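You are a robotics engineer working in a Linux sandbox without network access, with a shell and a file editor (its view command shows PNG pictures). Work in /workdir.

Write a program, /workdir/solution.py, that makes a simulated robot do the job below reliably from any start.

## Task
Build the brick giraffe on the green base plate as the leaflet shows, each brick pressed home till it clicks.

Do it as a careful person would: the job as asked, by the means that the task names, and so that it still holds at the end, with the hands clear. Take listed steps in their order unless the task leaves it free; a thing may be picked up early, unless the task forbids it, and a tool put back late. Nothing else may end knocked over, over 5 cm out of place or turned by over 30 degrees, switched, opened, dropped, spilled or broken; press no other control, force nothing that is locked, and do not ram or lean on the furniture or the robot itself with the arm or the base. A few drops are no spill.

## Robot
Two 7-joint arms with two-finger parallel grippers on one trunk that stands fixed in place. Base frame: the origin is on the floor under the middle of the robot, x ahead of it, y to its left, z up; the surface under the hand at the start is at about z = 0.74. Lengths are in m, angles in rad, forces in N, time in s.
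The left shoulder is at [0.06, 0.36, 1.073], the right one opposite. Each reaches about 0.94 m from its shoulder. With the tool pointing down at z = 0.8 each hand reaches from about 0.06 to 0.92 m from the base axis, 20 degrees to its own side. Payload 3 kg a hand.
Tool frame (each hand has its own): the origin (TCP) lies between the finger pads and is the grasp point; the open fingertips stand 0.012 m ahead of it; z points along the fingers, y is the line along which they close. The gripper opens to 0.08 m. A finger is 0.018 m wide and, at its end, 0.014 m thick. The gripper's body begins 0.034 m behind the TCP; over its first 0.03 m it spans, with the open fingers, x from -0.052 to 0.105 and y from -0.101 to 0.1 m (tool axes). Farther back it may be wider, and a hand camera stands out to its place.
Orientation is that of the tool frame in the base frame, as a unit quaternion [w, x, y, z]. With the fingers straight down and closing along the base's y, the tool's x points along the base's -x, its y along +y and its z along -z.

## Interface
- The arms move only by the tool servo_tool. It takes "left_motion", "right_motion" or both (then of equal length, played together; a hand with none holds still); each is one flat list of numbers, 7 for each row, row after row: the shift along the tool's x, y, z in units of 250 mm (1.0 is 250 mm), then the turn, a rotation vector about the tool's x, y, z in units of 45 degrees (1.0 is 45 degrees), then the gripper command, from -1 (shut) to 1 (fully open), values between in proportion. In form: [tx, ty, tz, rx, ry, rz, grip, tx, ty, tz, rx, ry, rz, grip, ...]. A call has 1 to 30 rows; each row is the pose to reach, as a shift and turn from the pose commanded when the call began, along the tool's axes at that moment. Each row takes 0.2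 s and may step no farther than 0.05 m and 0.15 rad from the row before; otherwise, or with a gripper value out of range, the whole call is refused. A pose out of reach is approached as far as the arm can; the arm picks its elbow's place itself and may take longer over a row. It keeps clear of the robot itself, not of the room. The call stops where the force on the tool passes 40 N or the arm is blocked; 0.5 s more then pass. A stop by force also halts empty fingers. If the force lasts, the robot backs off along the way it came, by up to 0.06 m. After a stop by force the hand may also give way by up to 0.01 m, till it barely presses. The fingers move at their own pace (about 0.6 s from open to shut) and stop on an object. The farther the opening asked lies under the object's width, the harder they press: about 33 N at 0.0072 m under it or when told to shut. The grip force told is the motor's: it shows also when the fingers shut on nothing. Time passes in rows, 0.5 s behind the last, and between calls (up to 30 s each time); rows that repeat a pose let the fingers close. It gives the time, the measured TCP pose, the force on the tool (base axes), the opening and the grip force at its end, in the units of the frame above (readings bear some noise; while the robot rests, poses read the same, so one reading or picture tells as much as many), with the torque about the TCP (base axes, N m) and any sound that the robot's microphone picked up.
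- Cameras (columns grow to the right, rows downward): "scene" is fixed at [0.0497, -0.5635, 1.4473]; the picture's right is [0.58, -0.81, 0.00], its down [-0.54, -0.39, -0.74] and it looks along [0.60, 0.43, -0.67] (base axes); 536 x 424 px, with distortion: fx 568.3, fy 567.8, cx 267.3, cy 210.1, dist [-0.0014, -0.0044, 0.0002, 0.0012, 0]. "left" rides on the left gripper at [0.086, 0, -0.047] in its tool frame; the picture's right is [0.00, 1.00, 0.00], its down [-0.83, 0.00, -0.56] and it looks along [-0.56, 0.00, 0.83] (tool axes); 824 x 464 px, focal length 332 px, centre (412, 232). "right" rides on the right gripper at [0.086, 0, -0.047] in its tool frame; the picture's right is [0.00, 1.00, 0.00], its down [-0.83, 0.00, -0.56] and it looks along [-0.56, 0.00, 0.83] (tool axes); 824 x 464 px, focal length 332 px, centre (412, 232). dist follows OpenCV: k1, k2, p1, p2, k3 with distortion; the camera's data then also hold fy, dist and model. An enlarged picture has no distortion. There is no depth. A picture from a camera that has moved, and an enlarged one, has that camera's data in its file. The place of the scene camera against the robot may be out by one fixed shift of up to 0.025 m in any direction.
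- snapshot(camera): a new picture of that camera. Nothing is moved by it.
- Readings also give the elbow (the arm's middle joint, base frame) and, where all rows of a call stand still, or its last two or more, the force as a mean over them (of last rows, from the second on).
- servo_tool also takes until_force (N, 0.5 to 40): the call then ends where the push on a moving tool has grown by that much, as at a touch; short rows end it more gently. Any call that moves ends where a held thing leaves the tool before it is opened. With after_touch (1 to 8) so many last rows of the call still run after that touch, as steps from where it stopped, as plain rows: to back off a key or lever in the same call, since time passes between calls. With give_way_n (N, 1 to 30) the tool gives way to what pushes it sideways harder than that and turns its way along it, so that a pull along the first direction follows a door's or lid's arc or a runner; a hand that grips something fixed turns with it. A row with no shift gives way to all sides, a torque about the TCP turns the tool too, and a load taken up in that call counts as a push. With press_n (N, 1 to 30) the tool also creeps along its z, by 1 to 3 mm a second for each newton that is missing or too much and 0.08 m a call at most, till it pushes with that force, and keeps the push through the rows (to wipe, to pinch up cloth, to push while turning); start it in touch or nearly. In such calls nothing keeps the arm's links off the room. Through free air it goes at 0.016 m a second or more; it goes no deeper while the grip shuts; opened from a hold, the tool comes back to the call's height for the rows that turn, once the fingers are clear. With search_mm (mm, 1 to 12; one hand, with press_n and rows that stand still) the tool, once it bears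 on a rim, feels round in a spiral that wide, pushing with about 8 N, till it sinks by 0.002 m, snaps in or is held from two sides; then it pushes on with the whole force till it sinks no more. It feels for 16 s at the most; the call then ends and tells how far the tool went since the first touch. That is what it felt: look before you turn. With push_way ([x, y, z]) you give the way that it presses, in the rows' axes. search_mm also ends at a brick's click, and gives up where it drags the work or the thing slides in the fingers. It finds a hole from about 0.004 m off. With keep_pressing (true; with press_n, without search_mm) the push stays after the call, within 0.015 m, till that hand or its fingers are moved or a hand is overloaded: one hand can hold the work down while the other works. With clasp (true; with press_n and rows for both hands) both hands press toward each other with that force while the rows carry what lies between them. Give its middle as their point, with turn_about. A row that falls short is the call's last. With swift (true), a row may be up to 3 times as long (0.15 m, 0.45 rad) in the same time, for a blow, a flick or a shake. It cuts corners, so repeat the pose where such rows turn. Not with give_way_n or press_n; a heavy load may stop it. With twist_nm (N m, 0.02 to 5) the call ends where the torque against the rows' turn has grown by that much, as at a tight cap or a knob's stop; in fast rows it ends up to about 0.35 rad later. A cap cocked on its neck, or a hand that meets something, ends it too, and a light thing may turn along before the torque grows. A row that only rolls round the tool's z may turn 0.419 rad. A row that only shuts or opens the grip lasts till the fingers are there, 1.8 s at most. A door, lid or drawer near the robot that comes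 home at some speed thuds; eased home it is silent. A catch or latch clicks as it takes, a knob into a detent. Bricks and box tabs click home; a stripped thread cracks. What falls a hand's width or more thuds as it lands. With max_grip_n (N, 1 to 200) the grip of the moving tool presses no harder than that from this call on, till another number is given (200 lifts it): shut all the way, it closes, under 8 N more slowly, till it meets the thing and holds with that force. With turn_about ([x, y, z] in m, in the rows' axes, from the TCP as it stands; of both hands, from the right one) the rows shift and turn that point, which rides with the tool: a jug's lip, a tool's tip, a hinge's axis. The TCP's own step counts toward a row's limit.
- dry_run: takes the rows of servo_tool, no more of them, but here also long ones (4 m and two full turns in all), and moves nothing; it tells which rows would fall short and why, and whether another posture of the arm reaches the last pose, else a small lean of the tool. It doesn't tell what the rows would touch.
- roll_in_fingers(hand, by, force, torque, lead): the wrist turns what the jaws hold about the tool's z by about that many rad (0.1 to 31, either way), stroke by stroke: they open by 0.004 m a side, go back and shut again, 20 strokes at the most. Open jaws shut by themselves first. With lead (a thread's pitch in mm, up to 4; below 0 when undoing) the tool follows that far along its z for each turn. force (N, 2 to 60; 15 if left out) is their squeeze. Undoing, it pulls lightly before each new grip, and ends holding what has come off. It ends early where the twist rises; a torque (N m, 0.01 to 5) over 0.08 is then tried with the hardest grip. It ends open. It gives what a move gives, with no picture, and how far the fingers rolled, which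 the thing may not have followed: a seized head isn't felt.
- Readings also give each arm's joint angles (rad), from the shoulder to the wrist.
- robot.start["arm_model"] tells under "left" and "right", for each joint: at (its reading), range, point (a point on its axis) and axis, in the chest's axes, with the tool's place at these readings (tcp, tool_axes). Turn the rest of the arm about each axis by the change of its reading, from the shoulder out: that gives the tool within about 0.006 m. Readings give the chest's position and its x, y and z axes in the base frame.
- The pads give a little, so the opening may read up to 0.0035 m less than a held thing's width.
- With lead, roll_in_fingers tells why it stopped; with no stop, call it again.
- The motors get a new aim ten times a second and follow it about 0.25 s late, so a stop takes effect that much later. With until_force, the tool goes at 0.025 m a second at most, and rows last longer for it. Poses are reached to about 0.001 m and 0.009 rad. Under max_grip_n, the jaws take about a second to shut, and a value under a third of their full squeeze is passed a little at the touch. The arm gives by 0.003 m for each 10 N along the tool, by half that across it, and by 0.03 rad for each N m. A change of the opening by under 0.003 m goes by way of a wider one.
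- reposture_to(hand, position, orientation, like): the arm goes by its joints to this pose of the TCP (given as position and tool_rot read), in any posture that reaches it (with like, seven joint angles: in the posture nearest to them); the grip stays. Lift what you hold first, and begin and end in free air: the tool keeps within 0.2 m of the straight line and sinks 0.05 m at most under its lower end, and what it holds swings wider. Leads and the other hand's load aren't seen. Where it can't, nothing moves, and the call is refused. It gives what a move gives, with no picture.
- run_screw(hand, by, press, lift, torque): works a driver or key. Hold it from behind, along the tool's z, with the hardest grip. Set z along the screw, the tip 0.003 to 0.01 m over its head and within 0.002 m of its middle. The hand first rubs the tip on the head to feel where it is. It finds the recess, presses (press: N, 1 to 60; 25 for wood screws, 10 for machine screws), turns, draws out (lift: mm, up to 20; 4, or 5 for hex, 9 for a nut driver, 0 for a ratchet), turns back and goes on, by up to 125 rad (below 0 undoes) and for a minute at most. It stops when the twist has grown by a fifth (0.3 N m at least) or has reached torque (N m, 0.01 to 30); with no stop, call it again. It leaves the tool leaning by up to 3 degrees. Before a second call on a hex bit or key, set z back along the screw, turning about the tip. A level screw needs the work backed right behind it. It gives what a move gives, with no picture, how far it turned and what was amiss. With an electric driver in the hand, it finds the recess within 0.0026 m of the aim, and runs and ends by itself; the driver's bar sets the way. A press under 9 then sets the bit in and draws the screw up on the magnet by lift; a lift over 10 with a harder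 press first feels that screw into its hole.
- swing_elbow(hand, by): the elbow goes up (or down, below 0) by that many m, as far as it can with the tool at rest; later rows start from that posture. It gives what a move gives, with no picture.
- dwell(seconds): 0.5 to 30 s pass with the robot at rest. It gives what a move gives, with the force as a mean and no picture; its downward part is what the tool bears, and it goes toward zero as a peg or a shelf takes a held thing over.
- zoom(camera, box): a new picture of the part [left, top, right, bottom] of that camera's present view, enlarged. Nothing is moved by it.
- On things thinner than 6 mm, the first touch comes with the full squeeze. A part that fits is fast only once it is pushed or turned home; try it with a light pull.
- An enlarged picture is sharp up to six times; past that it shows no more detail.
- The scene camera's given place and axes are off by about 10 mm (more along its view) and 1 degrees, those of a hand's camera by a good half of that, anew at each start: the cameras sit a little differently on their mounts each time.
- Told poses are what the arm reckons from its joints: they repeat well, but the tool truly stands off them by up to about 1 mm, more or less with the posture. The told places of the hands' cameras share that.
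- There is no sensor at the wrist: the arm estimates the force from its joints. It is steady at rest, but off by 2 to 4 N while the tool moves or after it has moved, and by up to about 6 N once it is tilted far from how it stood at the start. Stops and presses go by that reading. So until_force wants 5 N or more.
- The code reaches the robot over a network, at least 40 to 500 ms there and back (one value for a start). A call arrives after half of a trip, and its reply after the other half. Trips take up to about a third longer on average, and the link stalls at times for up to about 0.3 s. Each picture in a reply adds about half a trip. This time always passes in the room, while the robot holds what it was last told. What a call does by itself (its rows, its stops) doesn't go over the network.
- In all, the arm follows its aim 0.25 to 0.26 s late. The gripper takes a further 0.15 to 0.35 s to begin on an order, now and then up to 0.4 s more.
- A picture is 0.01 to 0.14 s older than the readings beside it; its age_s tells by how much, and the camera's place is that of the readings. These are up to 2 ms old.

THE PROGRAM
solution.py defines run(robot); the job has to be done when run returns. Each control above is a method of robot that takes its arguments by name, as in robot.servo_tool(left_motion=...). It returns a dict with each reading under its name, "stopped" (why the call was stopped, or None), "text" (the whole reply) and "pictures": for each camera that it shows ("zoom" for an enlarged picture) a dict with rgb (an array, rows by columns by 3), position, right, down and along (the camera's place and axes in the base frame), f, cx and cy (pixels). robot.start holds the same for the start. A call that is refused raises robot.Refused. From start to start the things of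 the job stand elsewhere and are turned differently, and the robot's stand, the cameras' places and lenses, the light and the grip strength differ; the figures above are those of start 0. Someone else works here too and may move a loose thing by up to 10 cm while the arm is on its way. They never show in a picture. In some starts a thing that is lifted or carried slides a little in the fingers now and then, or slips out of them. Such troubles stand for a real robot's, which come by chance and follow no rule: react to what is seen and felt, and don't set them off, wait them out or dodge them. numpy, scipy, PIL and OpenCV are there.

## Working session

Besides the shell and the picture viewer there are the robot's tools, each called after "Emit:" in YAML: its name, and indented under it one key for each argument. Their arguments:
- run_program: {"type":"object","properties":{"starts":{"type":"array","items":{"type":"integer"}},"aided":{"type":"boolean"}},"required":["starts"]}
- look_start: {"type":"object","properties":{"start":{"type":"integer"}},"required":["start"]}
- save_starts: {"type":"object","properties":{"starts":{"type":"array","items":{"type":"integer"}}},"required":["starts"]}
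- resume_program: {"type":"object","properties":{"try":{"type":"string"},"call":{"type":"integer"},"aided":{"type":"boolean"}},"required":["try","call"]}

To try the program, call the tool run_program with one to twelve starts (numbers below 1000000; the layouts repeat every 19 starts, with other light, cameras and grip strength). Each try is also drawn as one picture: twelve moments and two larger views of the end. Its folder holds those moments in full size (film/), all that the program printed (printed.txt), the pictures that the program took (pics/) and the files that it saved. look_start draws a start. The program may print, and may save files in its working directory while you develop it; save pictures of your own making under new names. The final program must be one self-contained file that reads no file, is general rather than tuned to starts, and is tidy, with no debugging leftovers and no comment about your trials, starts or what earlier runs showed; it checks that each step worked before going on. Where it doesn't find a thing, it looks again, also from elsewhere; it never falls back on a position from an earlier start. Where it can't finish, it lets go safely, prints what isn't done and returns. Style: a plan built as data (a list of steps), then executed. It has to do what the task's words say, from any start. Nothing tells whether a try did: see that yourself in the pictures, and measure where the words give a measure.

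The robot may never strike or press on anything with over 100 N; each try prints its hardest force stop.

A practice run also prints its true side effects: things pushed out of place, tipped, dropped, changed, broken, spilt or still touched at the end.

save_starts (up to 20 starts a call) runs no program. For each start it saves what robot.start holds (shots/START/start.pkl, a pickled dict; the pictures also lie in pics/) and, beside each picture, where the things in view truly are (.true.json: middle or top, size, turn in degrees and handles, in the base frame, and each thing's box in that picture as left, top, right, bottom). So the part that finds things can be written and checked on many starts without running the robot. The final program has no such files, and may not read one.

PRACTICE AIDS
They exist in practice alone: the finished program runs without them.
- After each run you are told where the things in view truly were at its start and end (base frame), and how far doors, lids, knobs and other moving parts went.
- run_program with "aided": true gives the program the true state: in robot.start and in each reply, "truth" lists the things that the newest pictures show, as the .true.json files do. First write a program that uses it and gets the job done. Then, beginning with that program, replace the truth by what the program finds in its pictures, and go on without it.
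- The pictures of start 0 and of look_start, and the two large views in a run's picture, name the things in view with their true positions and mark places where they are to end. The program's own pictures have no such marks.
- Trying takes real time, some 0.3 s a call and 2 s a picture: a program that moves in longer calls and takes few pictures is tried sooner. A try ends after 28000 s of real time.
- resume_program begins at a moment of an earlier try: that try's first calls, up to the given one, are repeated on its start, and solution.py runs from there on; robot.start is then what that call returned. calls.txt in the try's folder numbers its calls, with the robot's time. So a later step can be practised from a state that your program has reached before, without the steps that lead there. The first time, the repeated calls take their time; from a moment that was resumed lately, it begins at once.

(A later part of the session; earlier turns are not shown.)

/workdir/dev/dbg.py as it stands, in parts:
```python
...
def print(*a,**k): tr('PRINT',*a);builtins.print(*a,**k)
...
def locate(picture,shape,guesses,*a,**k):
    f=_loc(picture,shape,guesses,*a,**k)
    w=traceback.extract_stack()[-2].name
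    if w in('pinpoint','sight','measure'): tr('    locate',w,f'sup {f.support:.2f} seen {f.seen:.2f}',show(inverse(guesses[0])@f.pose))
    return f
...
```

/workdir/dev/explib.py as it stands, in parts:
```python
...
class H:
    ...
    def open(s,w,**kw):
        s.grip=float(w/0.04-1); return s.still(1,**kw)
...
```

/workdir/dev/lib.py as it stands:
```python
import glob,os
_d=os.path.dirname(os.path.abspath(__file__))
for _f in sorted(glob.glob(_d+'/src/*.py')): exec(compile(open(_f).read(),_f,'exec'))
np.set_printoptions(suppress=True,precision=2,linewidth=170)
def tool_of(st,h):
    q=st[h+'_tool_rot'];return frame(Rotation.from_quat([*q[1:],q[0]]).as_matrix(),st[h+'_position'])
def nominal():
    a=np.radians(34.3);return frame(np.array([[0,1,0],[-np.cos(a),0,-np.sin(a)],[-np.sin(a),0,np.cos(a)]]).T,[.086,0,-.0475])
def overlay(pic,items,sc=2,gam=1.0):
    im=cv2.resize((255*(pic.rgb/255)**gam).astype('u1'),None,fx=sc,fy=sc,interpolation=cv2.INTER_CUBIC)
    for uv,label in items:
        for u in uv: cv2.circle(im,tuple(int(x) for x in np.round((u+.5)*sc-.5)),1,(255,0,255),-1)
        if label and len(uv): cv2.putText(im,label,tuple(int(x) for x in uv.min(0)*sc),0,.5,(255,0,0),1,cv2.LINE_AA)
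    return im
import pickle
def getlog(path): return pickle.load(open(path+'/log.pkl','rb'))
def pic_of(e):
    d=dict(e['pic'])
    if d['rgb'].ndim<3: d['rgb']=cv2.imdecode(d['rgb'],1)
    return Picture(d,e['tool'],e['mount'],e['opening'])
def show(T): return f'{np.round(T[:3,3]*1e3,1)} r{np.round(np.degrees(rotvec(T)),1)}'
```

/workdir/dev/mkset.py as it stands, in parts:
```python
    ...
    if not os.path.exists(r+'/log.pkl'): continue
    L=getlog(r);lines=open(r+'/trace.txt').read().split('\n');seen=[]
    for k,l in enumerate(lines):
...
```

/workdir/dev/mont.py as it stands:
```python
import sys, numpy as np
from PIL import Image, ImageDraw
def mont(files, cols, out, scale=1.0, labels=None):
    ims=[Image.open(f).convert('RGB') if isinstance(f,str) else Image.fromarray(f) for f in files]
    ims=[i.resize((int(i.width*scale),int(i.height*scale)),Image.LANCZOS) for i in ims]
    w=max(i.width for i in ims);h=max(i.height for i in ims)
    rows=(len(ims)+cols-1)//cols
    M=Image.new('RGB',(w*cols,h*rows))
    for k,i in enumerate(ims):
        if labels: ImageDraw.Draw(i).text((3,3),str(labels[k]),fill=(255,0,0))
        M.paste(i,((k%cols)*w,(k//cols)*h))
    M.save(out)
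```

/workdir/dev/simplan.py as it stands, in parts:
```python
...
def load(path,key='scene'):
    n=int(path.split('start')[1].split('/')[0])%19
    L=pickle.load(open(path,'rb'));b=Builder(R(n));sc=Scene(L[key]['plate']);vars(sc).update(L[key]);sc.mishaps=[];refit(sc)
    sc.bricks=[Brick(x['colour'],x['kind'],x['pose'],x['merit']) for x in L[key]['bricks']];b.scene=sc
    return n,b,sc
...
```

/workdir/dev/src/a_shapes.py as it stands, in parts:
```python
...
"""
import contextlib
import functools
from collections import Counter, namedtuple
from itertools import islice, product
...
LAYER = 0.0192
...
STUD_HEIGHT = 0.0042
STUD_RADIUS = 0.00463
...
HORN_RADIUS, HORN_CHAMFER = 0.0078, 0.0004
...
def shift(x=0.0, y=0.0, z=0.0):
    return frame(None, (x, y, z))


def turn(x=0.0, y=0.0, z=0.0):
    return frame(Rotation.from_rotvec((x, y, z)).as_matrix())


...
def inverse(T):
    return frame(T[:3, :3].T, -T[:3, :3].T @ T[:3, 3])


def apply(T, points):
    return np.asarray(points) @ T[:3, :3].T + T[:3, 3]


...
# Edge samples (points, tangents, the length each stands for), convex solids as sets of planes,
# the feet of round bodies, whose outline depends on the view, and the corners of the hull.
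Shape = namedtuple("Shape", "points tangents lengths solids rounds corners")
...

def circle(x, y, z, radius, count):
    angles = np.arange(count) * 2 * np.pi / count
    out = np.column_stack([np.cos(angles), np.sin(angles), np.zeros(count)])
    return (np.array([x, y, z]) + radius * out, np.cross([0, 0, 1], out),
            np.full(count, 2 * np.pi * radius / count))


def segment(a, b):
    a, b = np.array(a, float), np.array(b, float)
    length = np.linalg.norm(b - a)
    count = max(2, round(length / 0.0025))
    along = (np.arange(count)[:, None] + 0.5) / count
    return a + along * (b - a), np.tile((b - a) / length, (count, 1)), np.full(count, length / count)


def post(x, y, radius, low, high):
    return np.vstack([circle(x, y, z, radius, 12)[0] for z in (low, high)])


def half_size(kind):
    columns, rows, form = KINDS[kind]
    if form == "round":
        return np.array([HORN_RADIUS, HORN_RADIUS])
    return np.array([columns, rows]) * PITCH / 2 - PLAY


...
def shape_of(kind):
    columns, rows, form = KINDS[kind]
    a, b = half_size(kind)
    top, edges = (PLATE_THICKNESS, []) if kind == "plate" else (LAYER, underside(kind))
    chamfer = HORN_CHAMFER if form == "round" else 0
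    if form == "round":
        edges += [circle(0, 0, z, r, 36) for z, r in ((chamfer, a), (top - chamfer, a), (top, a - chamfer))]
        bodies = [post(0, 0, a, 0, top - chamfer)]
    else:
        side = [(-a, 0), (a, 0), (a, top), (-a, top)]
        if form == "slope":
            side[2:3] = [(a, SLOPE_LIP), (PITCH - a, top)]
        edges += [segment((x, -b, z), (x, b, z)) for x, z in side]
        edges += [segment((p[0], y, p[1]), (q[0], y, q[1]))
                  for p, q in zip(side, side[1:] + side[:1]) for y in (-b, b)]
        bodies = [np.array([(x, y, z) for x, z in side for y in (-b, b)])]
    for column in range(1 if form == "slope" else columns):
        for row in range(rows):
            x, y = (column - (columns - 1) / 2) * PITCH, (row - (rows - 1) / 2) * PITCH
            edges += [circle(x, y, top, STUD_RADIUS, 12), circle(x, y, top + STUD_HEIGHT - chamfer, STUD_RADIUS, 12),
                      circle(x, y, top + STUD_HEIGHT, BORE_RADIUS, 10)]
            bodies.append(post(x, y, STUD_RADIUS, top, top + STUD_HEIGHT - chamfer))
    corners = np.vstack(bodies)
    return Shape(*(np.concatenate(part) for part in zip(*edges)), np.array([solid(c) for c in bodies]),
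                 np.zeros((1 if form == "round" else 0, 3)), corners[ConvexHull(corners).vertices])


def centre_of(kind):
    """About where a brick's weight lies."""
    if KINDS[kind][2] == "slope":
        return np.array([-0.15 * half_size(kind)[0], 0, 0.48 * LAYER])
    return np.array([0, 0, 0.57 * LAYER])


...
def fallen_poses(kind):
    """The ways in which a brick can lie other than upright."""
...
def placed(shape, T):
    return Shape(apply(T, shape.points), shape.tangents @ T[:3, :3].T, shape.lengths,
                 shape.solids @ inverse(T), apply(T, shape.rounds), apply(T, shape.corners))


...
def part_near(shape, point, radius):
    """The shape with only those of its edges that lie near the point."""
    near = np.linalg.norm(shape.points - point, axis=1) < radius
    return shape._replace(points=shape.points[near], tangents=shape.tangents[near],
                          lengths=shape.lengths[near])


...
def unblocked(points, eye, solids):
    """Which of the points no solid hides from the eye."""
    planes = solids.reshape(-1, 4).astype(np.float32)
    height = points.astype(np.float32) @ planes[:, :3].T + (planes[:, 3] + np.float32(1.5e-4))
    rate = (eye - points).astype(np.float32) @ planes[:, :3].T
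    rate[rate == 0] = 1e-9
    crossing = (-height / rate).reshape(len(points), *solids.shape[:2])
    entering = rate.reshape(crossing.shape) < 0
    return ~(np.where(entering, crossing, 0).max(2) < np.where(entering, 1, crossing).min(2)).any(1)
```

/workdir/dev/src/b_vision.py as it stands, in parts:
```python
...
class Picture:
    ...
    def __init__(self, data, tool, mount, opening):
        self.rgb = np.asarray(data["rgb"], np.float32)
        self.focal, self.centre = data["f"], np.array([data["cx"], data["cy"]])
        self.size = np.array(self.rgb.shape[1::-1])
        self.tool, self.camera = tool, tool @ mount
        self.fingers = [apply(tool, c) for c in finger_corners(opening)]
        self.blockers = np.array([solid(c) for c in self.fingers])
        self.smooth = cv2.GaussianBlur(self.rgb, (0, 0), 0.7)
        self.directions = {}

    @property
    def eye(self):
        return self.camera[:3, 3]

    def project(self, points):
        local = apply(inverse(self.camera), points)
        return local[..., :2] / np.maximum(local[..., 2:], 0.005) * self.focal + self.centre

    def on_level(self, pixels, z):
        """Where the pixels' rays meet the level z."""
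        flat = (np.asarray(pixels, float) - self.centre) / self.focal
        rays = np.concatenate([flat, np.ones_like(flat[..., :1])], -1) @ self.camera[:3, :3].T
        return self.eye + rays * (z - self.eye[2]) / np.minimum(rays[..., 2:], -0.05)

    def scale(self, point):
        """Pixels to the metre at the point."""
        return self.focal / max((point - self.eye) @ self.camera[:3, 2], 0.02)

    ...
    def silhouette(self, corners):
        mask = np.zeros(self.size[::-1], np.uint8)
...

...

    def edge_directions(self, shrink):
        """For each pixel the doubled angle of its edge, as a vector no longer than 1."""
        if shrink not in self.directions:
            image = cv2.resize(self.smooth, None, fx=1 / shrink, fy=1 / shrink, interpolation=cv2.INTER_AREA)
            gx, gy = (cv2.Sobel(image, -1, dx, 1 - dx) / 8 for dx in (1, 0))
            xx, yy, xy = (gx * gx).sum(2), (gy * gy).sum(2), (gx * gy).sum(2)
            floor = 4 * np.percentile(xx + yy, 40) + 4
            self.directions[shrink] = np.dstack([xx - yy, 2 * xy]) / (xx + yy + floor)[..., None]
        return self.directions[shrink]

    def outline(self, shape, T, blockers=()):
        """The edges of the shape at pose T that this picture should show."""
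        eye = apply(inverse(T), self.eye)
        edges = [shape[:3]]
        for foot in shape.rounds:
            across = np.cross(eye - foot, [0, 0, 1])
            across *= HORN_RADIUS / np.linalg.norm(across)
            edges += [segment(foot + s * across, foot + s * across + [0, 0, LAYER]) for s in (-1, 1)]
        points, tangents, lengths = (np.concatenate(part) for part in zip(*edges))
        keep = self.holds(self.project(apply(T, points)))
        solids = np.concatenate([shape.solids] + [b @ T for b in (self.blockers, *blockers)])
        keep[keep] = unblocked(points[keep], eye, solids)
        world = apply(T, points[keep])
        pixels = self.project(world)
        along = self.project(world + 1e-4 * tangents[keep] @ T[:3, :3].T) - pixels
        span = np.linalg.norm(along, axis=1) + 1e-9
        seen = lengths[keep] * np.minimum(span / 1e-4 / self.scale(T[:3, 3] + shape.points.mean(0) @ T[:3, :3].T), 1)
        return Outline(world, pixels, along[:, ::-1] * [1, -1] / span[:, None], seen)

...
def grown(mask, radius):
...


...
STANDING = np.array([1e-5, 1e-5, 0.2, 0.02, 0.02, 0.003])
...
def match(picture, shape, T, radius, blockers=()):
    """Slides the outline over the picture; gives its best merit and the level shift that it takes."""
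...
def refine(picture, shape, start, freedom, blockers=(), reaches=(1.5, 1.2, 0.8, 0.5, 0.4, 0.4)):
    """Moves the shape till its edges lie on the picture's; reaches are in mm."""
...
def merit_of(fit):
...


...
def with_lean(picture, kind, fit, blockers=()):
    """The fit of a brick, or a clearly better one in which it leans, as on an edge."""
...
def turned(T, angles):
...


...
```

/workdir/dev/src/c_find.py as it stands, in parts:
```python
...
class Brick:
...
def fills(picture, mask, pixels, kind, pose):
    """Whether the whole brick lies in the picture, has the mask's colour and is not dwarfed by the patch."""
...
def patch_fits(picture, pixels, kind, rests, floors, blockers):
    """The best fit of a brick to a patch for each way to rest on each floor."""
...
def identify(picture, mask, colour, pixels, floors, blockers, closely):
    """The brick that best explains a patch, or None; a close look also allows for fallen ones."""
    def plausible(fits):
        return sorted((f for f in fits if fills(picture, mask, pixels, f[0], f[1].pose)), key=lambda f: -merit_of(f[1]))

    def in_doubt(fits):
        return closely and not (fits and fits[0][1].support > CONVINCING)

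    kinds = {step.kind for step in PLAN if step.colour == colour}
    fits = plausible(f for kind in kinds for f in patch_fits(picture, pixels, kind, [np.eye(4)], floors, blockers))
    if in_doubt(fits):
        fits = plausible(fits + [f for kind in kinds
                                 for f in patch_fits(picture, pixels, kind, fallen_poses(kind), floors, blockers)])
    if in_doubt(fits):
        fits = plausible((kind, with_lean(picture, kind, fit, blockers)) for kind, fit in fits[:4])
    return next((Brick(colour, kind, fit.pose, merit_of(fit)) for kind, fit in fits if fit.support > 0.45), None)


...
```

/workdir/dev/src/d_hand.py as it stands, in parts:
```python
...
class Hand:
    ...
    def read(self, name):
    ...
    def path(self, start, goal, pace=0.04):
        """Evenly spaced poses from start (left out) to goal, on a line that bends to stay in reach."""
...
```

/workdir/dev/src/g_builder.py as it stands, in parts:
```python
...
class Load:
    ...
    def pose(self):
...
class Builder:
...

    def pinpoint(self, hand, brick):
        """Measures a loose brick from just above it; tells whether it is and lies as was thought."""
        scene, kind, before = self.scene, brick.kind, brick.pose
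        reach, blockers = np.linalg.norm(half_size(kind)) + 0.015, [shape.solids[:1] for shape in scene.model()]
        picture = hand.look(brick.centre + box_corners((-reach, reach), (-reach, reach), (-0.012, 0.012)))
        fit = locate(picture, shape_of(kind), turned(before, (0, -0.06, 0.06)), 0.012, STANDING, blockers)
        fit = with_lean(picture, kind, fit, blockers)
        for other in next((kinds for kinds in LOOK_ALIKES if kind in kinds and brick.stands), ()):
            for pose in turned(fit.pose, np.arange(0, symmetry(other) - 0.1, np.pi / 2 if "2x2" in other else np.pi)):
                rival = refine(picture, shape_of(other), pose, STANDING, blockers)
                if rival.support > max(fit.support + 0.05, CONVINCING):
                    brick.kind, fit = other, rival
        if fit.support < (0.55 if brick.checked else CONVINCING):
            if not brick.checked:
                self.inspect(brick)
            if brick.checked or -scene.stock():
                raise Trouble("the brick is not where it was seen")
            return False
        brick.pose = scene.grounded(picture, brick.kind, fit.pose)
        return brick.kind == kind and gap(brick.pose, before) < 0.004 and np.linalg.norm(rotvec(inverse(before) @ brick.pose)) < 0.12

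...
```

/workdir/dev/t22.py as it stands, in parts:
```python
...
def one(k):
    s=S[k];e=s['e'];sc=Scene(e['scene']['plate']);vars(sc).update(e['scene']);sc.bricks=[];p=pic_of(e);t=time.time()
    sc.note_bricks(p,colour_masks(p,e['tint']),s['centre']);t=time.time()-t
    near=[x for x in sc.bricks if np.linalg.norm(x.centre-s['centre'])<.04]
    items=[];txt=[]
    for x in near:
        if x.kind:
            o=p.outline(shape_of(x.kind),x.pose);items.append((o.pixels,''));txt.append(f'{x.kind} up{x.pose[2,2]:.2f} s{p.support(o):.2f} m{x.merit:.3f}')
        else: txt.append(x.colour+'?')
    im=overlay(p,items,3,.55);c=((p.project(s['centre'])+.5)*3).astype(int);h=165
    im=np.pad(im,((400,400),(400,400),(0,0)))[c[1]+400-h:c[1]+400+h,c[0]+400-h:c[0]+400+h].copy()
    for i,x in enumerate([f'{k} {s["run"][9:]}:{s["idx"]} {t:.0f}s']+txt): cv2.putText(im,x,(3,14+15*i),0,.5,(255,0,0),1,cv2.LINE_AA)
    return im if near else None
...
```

View /workdir/dev/m1.png

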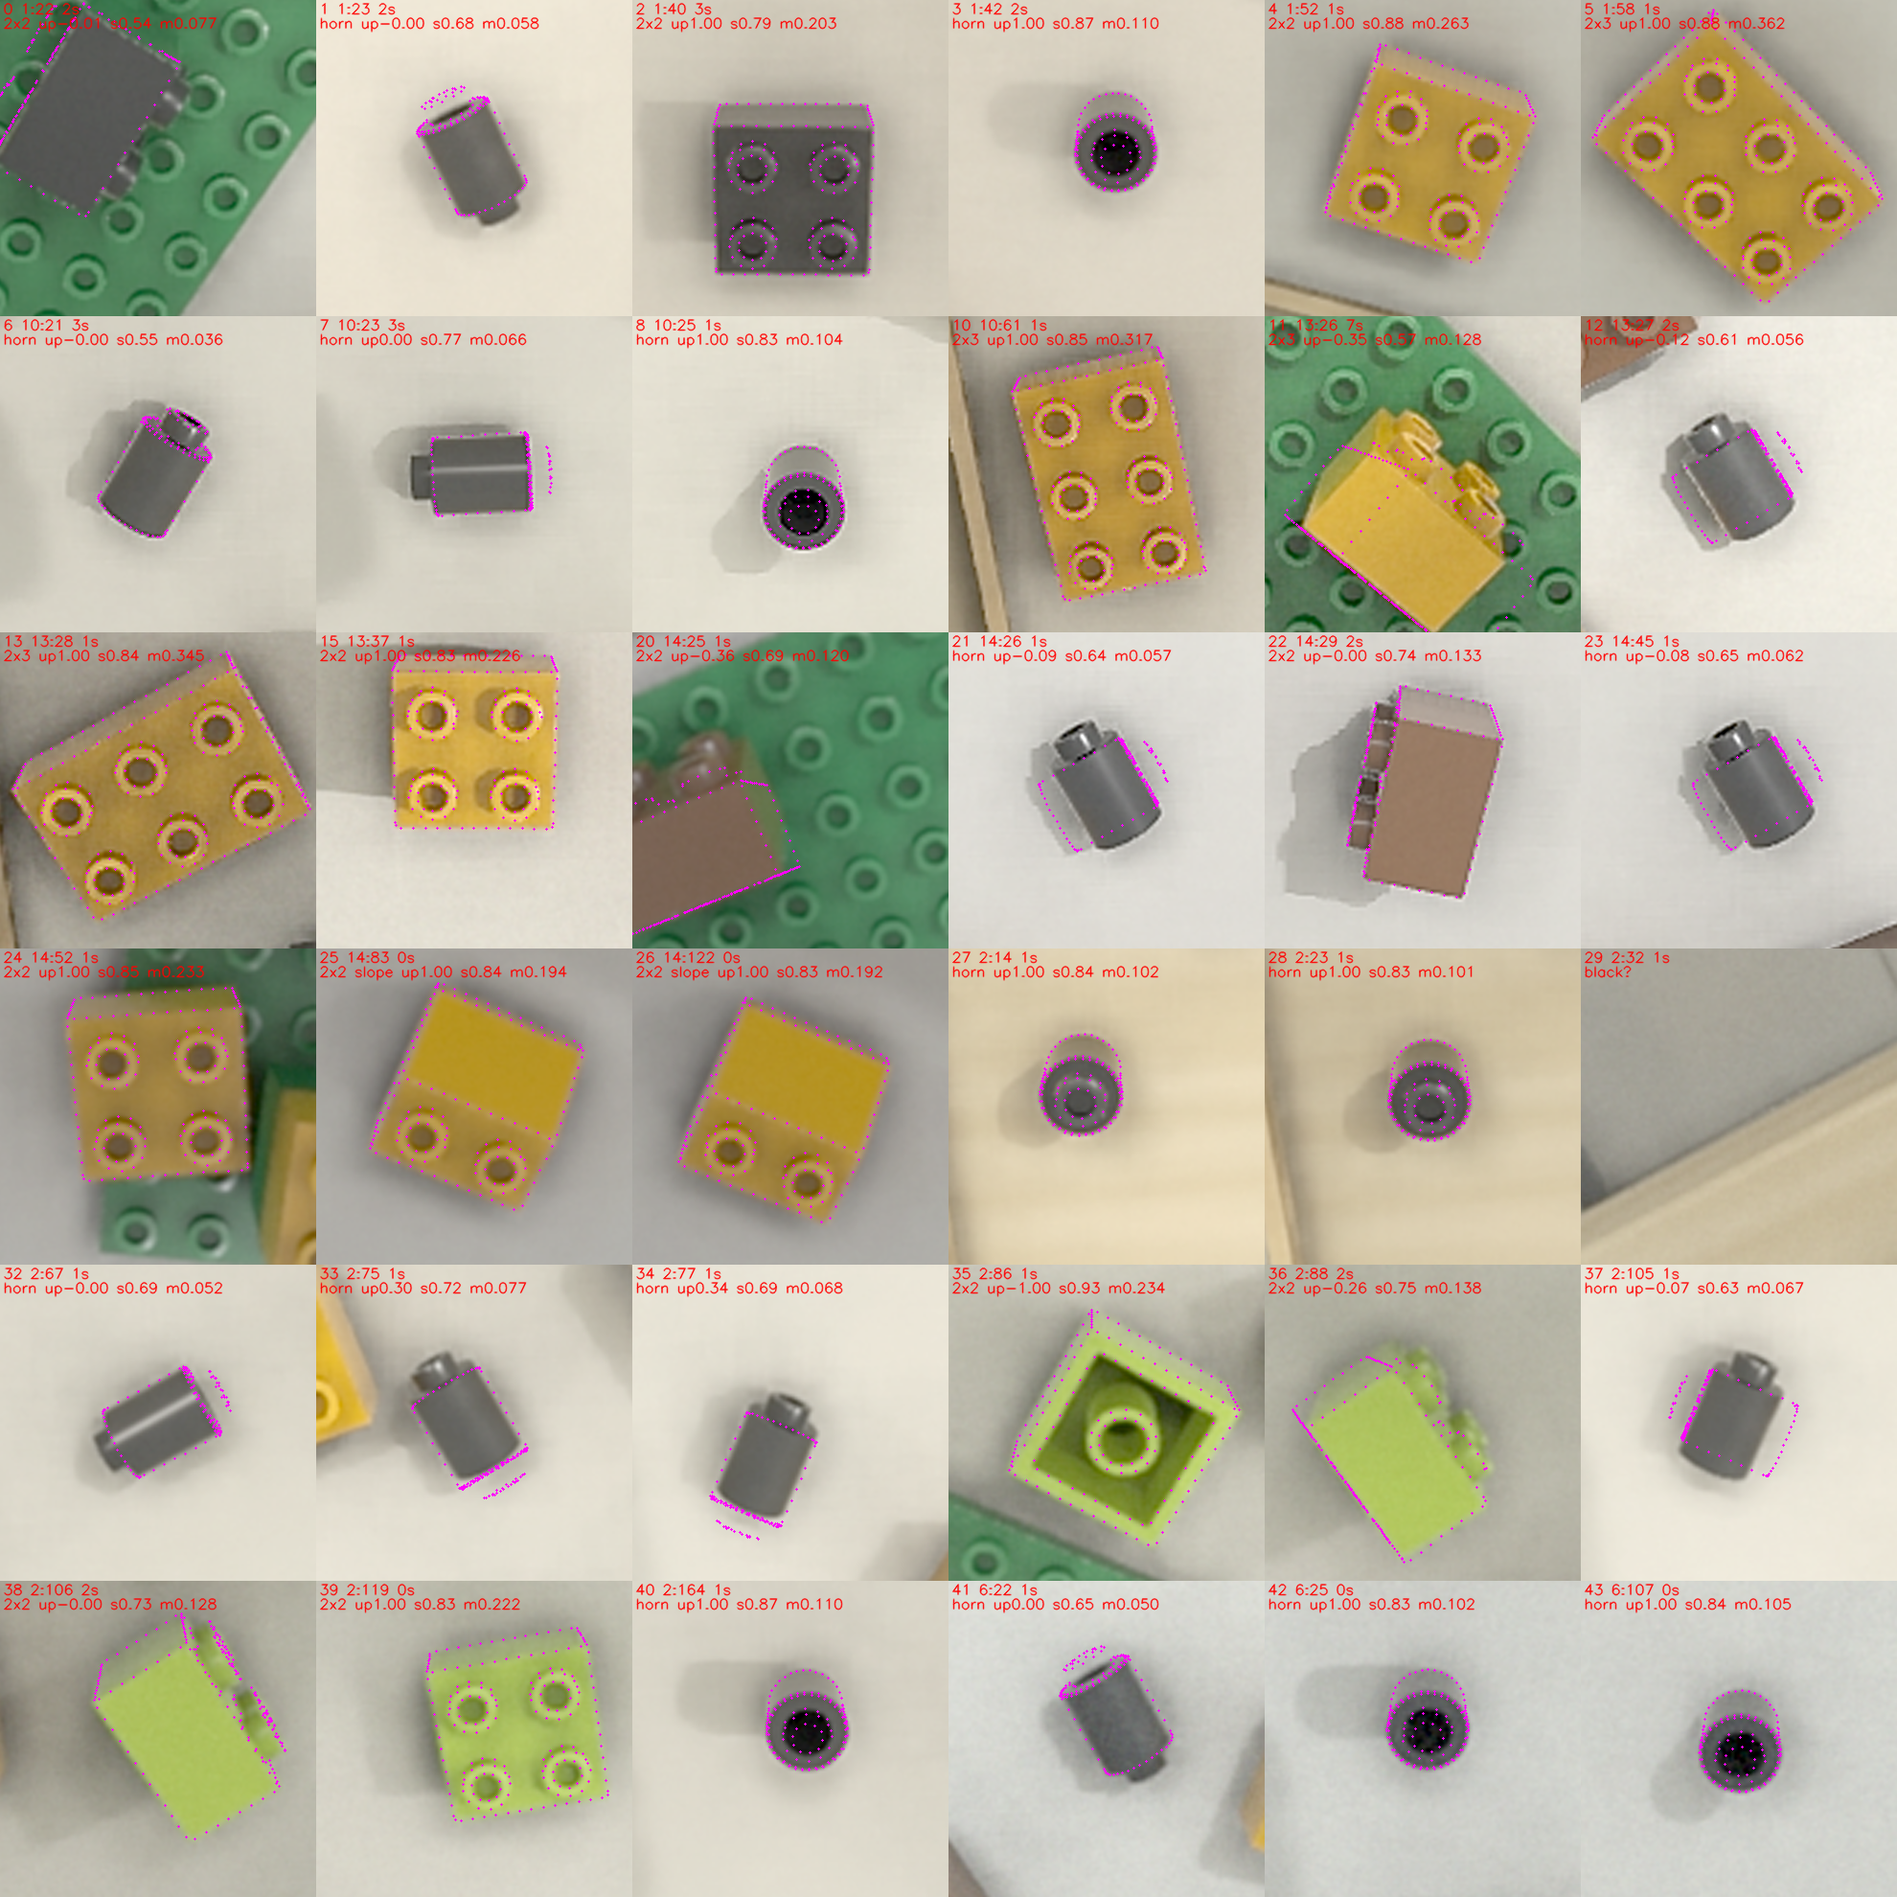

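```bash
cd /workdir; cp -r dev/src dev/src_v2; python3 - <<'E'
import re
def sub(f,a,b):
    s=open(f).read();assert s.count(a)==1,(f,a,s.count(a));open(f,'w').write(s.replace(a,b))
A='dev/src/a_shapes.py';B='dev/src/b_vision.py';C='dev/src/c_find.py'
sub(A,'''# the feet of round bodies, whose outline depends on the view, and the corners of the hull.''','''# samples along the axes of round parts (point, radius, length), and the corners of the hull.''')
sub(A,'''def half_size(kind):''','''def axis_of(x, y, radius, low, high):
    points, _, lengths = segment((x, y, low), (x, y, high))
    return np.column_stack([points, np.full(len(points), radius), lengths])


def half_size(kind):''')
sub(A,'''    chamfer = HORN_CHAMFER if form == "round" else 0
    if form == "round":
        edges += [circle(0, 0, z, r, 36) for z, r in ((chamfer, a), (top - chamfer, a), (top, a - chamfer))]
        bodies = [post(0, 0, a, 0, top - chamfer)]
''','''    chamfer, rounds = HORN_CHAMFER if form == "round" else 0, [np.zeros((0, 5))]
    if form == "round":
        edges += [circle(0, 0, z, r, 36, share) for z, r, share in
                  ((chamfer, a, 1), (top - chamfer, a, 0.5), (top, a - chamfer, 0.5))]
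        bodies = [post(0, 0, a, 0, top - chamfer)]
        rounds.append(axis_of(0, 0, a, 0, top))
''')
sub(A,'''def circle(x, y, z, radius, count):''','''def circle(x, y, z, radius, count, share=1):''')
sub(A,'''np.full(count, 2 * np.pi * radius / count))''','''np.full(count, share * 2 * np.pi * radius / count))''')
sub(A,'''top + STUD_HEIGHT - chamfer))
    corners''','''top + STUD_HEIGHT - chamfer))
            rounds += [axis_of(x, y, STUD_RADIUS, top, top + STUD_HEIGHT)] * (kind != "plate")
    corners''')
sub(A,'''np.zeros((1 if form == "round" else 0, 3)), corners''','''np.vstack(rounds), corners''')
sub(A,'''    return Shape(apply(T, shape.points), shape.tangents @ T[:3, :3].T, shape.lengths,
                 shape.solids @ inverse(T), apply(T, shape.rounds), apply(T, shape.corners))''','''    return Shape(apply(T, shape.points), shape.tangents @ T[:3, :3].T, shape.lengths, shape.solids @ inverse(T),
                 np.hstack([apply(T, shape.rounds[:, :3]), shape.rounds[:, 3:]]), apply(T, shape.corners))''')
sub(A,'''    return shape._replace(points=shape.points[near], tangents=shape.tangents[near],
                          lengths=shape.lengths[near])''','''    return shape._replace(points=shape.points[near], tangents=shape.tangents[near], lengths=shape.lengths[near],
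                          rounds=shape.rounds[np.linalg.norm(shape.rounds[:, :3] - point, axis=1) < radius])''')
sub(B,'''        edges = [shape[:3]]
        for foot in shape.rounds:
            across = np.cross(eye - foot, [0, 0, 1])
            across *= HORN_RADIUS / np.linalg.norm(across)
            edges += [segment(foot + s * across, foot + s * across + [0, 0, LAYER]) for s in (-1, 1)]
        points, tangents, lengths = (np.concatenate(part) for part in zip(*edges))
''','''        axes, radii, spans = shape.rounds[:, :3], shape.rounds[:, 3:4], shape.rounds[:, 4]
        across = np.cross(eye - axes, [0, 0, 1])
        across *= radii / (np.linalg.norm(across, axis=1, keepdims=True) + 1e-9)
        flanks = [(axes + side * across, np.tile([0, 0, 1], (len(axes), 1)), spans) for side in (-1, 1)]
        points, tangents, lengths = (np.concatenate(part) for part in zip(shape[:3], *flanks))
''')
sub(B,'''    def edge_directions(self, shrink):''','''    def agreement(self, mask, shape, T):
        """How well the shape at pose T and the mask cover each other, in and just round the shape."""
        around = grown(self.silhouette(apply(T, shape.corners)), round(0.005 * self.scale(T[:3, 3]))) & self.free
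        v, u = 2 * np.array(np.nonzero(around[::2, ::2]))
        beyond = self.on_level(np.column_stack([u, v]), T[2, 3] - 0.1)
        covered = ~unblocked(apply(inverse(T), beyond), apply(inverse(T), self.eye), shape.solids)
        return (covered & mask[v, u]).sum() / max((covered | mask[v, u]).sum(), 1)

    def only(self, mask):
        """The picture as if it showed no edges outside the mask."""
        other = copy.copy(self)
        other.directions, other.heeded = {}, mask.astype(np.float32)
        return other

    def edge_directions(self, shrink):''')
sub(B,'''            self.directions[shrink] = np.dstack([xx - yy, 2 * xy]) / (xx + yy + floor)[..., None]''','''            heeded = cv2.resize(self.heeded, xx.shape[::-1], interpolation=cv2.INTER_AREA)
            self.directions[shrink] = np.dstack([xx - yy, 2 * xy]) * (heeded / (xx + yy + floor))[..., None]''')
sub(B,'''        self.directions = {}
''','''        self.directions, self.heeded = {}, np.ones(self.rgb.shape[:2], np.float32)
''')
sub(A,'import contextlib\n','import contextlib\nimport copy\n')
sub(C,'''    def plausible(fits):
        return sorted((f for f in fits if fills(picture, mask, pixels, f[0], f[1].pose)), key=lambda f: -merit_of(f[1]))
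''','''    def worth(kind, fit):
        return merit_of(fit) * (picture.agreement(mask, shape_of(kind), fit.pose) ** 2 if closely else 1)

    def plausible(fits):
        return sorted((f for f in fits if fills(picture, mask, pixels, f[0], f[1].pose)), key=lambda f: -worth(*f))
''')
sub(C,'''    if in_doubt(fits):
        fits = plausible(fits + [f for kind in kinds
                                 for f in patch_fits(picture, pixels, kind, fallen_poses(kind), floors, blockers)])
    if in_doubt(fits):
        fits = plausible((kind, with_lean(picture, kind, fit, blockers)) for kind, fit in fits[:4])''','''    near = picture.only(grown(mask, 2))
    if in_doubt(fits):
        fits = plausible(fits + [(kind, refine(picture, shape_of(kind), f.pose, STANDING, blockers)) for kind in kinds
                                 for _, f in patch_fits(near, pixels, kind, fallen_poses(kind), floors, blockers)])
    if in_doubt(fits):
        fits = plausible(fits + [(kind, refine(picture, shape_of(kind), with_lean(near, kind, fit, blockers).pose, STANDING, blockers)) for kind, fit in fits[:4]])''')
E
sed -i "s/txt.append(f'{x.kind} up{x.pose\[2,2\]:.2f} s{p.support(o):.2f} m{x.merit:.3f}')/txt.append(f'{x.kind} up{x.pose[2,2]:.2f} s{p.support(o):.2f} a{p.agreement(colour_masks(p,e[\"tint\"])[x.colour],shape_of(x.kind),x.pose):.2f}')/" dev/t22.py
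export OMP_NUM_THREADS=1 OPENBLAS_NUM_THREADS=1; time python3 dev/t22.py '[0,1,3,6,7,11,12,20,21,22,27,32,33,34,36,37,38,41]'
```

```text
empty []
real	0m27.328s
user	0m51.310s
sys	0m0.825s
```

View /workdir/dev/m1.png

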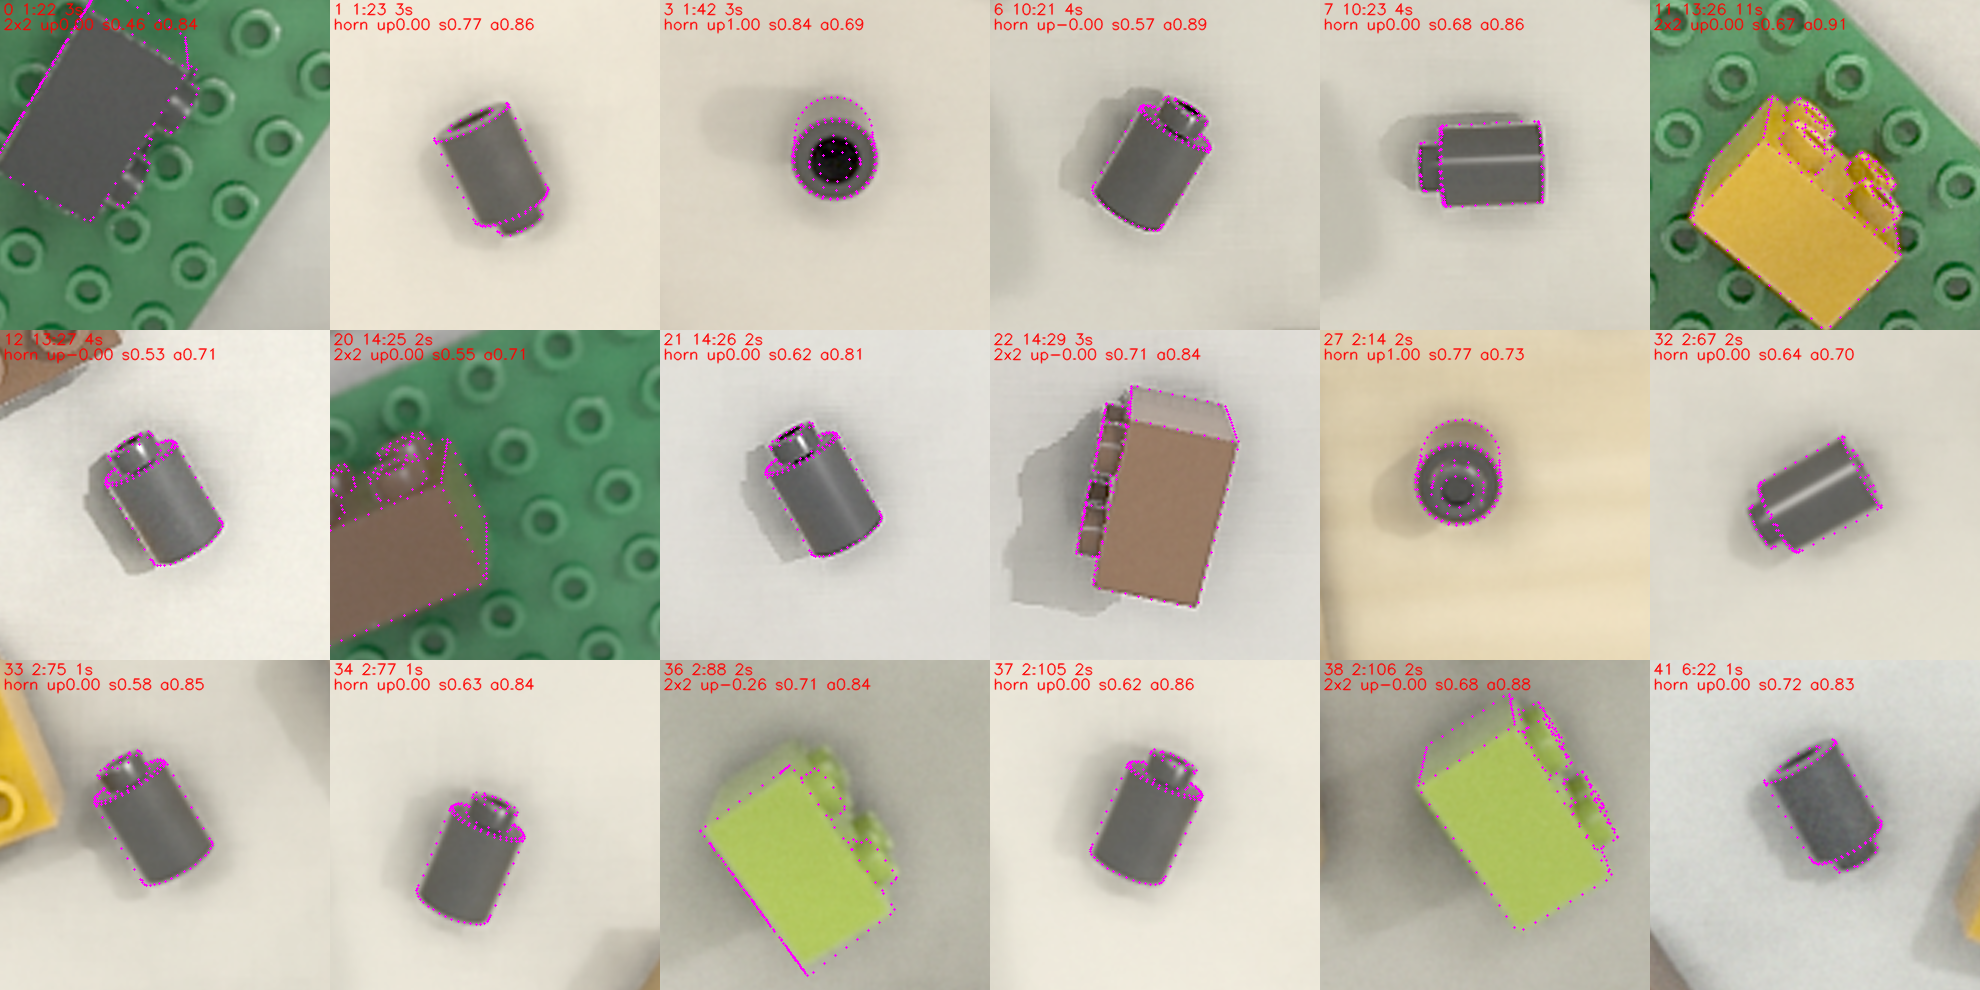

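```bash
cd /workdir; python3 - <<'E'
def sub(f,a,b):
    s=open(f).read();assert s.count(a)==1,(f,a,s.count(a));open(f,'w').write(s.replace(a,b))
A='dev/src/a_shapes.py'
sub(A,'''    """Which of the points no solid hides from the eye."""
    planes = solids.reshape(-1, 4).astype(np.float32)
    height = points.astype(np.float32) @ planes[:, :3].T + (planes[:, 3] + np.float32(1.5e-4))
''','''    """Which of the points no solid hides from the eye; a line of sight that grazes a face counts as hidden."""
    points = points + 0.003 * (eye - points) / np.linalg.norm(eye - points, axis=1, keepdims=True)
    planes = solids.reshape(-1, 4).astype(np.float32)
    height = points.astype(np.float32) @ planes[:, :3].T + (planes[:, 3] - np.float32(3e-4))
''')
E
cat > dev/t23.py <<'E'
# compare fine measurements between two source versions
import sys,glob,pickle,numpy as np
def ns(d):
    g={}
    for f in sorted(glob.glob(d+'/*.py')): exec(compile(open(f).read(),f,'exec'),g)
    return g
import cv2
from multiprocessing import Pool
N=[ns('dev/src_v2'),ns('dev/src')]
def one(r):
    L=pickle.load(open(f'runs/{r}/log.pkl','rb'));out=[]
    for i,e in enumerate(L['log']):
        if 'sight' not in e['where'] or not e['load']: continue
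        row=[]
        for g in N:
            d=dict(e['pic']);d['rgb']=cv2.imdecode(d['rgb'],1);p=g['Picture'](d,e['tool'],e['mount'],e['opening'])
            kind,hold=e['load'];sh=g['shape_of'](kind);f=g['locate'](p,sh,[e['tool']@hold],.004,g['ANYHOW'])
            b=e['scene']['built'];st=g['PLAN'][b];m=g['part_near'](g['model_after'](b),g['seat'](st)[:3,3],.07 if st.layer else .2)
            f2=g['locate'](p,m,[e['scene']['plate']],.006,g['STANDING'],[g['placed'](sh,f.pose).solids])
            row.append((f.support,f2.support,(g['inverse'](f2.pose@g['seat'](st))@f.pose)[:3,3]*1e3))
        out.append((b,row[0][0],row[1][0],row[0][1],row[1][1],*(row[1][2]-row[0][2])))
    return out
if __name__=='__main__':
    with Pool(2) as P: R=np.array(sum(P.map(one,sys.argv[1:],1),[]))
    np.set_printoptions(suppress=True,precision=2,linewidth=170)
    for b in range(20):
        x=R[R[:,0]==b]
        if len(x): print(b,len(x),'hold',x[:,1:3].mean(0),x[:,1:3].min(0),'model',x[:,3:5].mean(0),x[:,3:5].min(0),'d',x[:,5:].mean(0),abs(x[:,5:]).max(0))
E
export OMP_NUM_THREADS=1 OPENBLAS_NUM_THREADS=1; time python3 dev/t23.py 012_start13 012_start6 012_start10 012_start14 012_start2 012_start1
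```

```text
0 6 hold [0.74 0.72] [0.68 0.66] model [0.87 0.89] [0.84 0.86] d [0.01 0.02 0.02] [0.05 0.1  0.05]
1 6 hold [0.69 0.67] [0.64 0.61] model [0.83 0.85] [0.75 0.79] d [ 0.02 -0.01  0.02] [0.1  0.12 0.06]
2 7 hold [0.8  0.77] [0.73 0.7 ] model [0.81 0.83] [0.76 0.77] d [ 0.03 -0.    0.04] [0.08 0.1  0.07]
3 6 hold [0.84 0.82] [0.77 0.76] model [0.8  0.81] [0.73 0.74] d [-0.01  0.01  0.01] [0.05 0.03 0.02]
4 5 hold [0.83 0.81] [0.77 0.75] model [0.8  0.82] [0.77 0.79] d [ 0.02 -0.02  0.04] [0.14 0.07 0.1 ]
5 5 hold [0.84 0.82] [0.73 0.71] model [0.8  0.82] [0.75 0.77] d [-0.01  0.01  0.02] [0.04 0.04 0.03]
6 5 hold [0.83 0.82] [0.75 0.73] model [0.79 0.81] [0.76 0.77] d [-0.01 -0.    0.02] [0.05 0.04 0.04]
7 6 hold [0.8 0.8] [0.72 0.71] model [0.77 0.84] [0.64 0.75] d [0.   0.01 0.01] [0.03 0.01 0.06]
8 6 hold [0.85 0.84] [0.82 0.81] model [0.83 0.84] [0.76 0.78] d [-0.   -0.02  0.  ] [0.04 0.04 0.03]
9 5 hold [0.81 0.8 ] [0.76 0.73] model [0.8  0.82] [0.78 0.79] d [-0.01  0.01  0.  ] [0.03 0.03 0.02]
10 5 hold [0.78 0.77] [0.69 0.68] model [0.73 0.74] [0.63 0.64] d [0.02 0.01 0.05] [0.07 0.03 0.08]
11 6 hold [0.79 0.77] [0.71 0.67] model [0.78 0.78] [0.68 0.68] d [-0.02  0.   -0.01] [0.05 0.01 0.03]
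12 3 hold [0.75 0.74] [0.75 0.73] model [0.74 0.76] [0.72 0.74] d [0.08 0.01 0.05] [0.22 0.02 0.12]
13 3 hold [0.82 0.81] [0.79 0.76] model [0.79 0.79] [0.75 0.74] d [-0.02 -0.02  0.01] [0.02 0.06 0.02]
14 2 hold [0.76 0.73] [0.72 0.69] model [0.81 0.81] [0.79 0.8 ] d [-0.05  0.04  0.03] [0.05 0.04 0.03]
15 2 hold [0.86 0.85] [0.82 0.82] model [0.81 0.81] [0.79 0.79] d [ 0.   -0.03  0.01] [0.01 0.04 0.01]
16 2 hold [0.78 0.77] [0.74 0.72] model [0.84 0.84] [0.8  0.81] d [ 0.02 -0.03  0.04] [0.07 0.04 0.08]
17 2 hold [0.68 0.68] [0.58 0.59] model [0.66 0.67] [0.62 0.63] d [-0.   -0.01 -0.  ] [0.03 0.03 0.01]
18 39 hold [0.53 0.43] [0.43 0.33] model [0.63 0.62] [0.5  0.49] d [-0.22 -2.48 -3.04] [6.89 5.77 7.36]
real	1m6.008s
user	1m56.157s
sys	0m7.595s
```

```bash
cd /workdir; cat > dev/t24.py <<'E'
import sys,re;sys.path.insert(0,'dev')
from simplan import *
from mont import mont
FLIP=shift(z=LAYER+STUD_HEIGHT)@turn(y=np.pi);ims=[];sh=shape_of('horn')
for r in sorted(glob.glob('runs/012_start*')):
    L=getlog(r);lines=open(r+'/trace.txt').read().split('\n');n=0
    for k,l in enumerate(lines):
        m=re.match(r'\s*([\d.]+) pick \w+ black horn \[(.*?)\]',l)
        if not m: continue
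        j=next((x for x in lines[k+1:k+14] if ' look ' in x),None);i=int(j.split()[2]);e=L['log'][i]
        if 'pinpoint' not in e['where']: continue
        c=np.array(m.group(2).split(),float)/1e3;br=min(e['scene']['bricks'],key=lambda x:np.linalg.norm(x['pose'][:3,3]-c));p=pic_of(e)
        n+=1
        if n>5: break
        fs=[locate(p,sh,turned(T,(0,-.06,.06)),.012) for T in (br['pose'],br['pose']@FLIP)]
        f=max(fs,key=lambda f:f.support);o=p.outline(sh,f.pose)
        im=overlay(p,[(o.pixels,'')],1,.55);c=p.project(apply(f.pose,centre_of('horn'))).astype(int);h=140
        im=np.pad(im,((400,400),(400,400),(0,0)))[c[1]+400-h:c[1]+400+h,c[0]+400-h:c[0]+400+h].copy()
        for q,x in enumerate([f'{r[14:]}:{i} up{br["pose"][2,2]:.2f}',f'{fs[0].support:.2f} flip {fs[1].support:.2f}']): cv2.putText(im,x,(3,14+15*q),0,.5,(255,0,0),1,cv2.LINE_AA)
        ims.append(im)
mont(ims,7,'dev/m1.png',1)
E
python3 dev/t24.py; python3 dev/t23.py 012_start13 010_start7 2>&1| tail -2
```

```text
18 2 hold [0.68 0.76] [0.68 0.73] model [0.67 0.69] [0.66 0.66] d [-0.12  0.01  0.03] [0.25 0.02 0.1 ]
19 1 hold [0.58 0.62] [0.58 0.62] model [0.7  0.69] [0.7  0.69] d [0.   0.11 0.08] [0.   0.11 0.08]
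```

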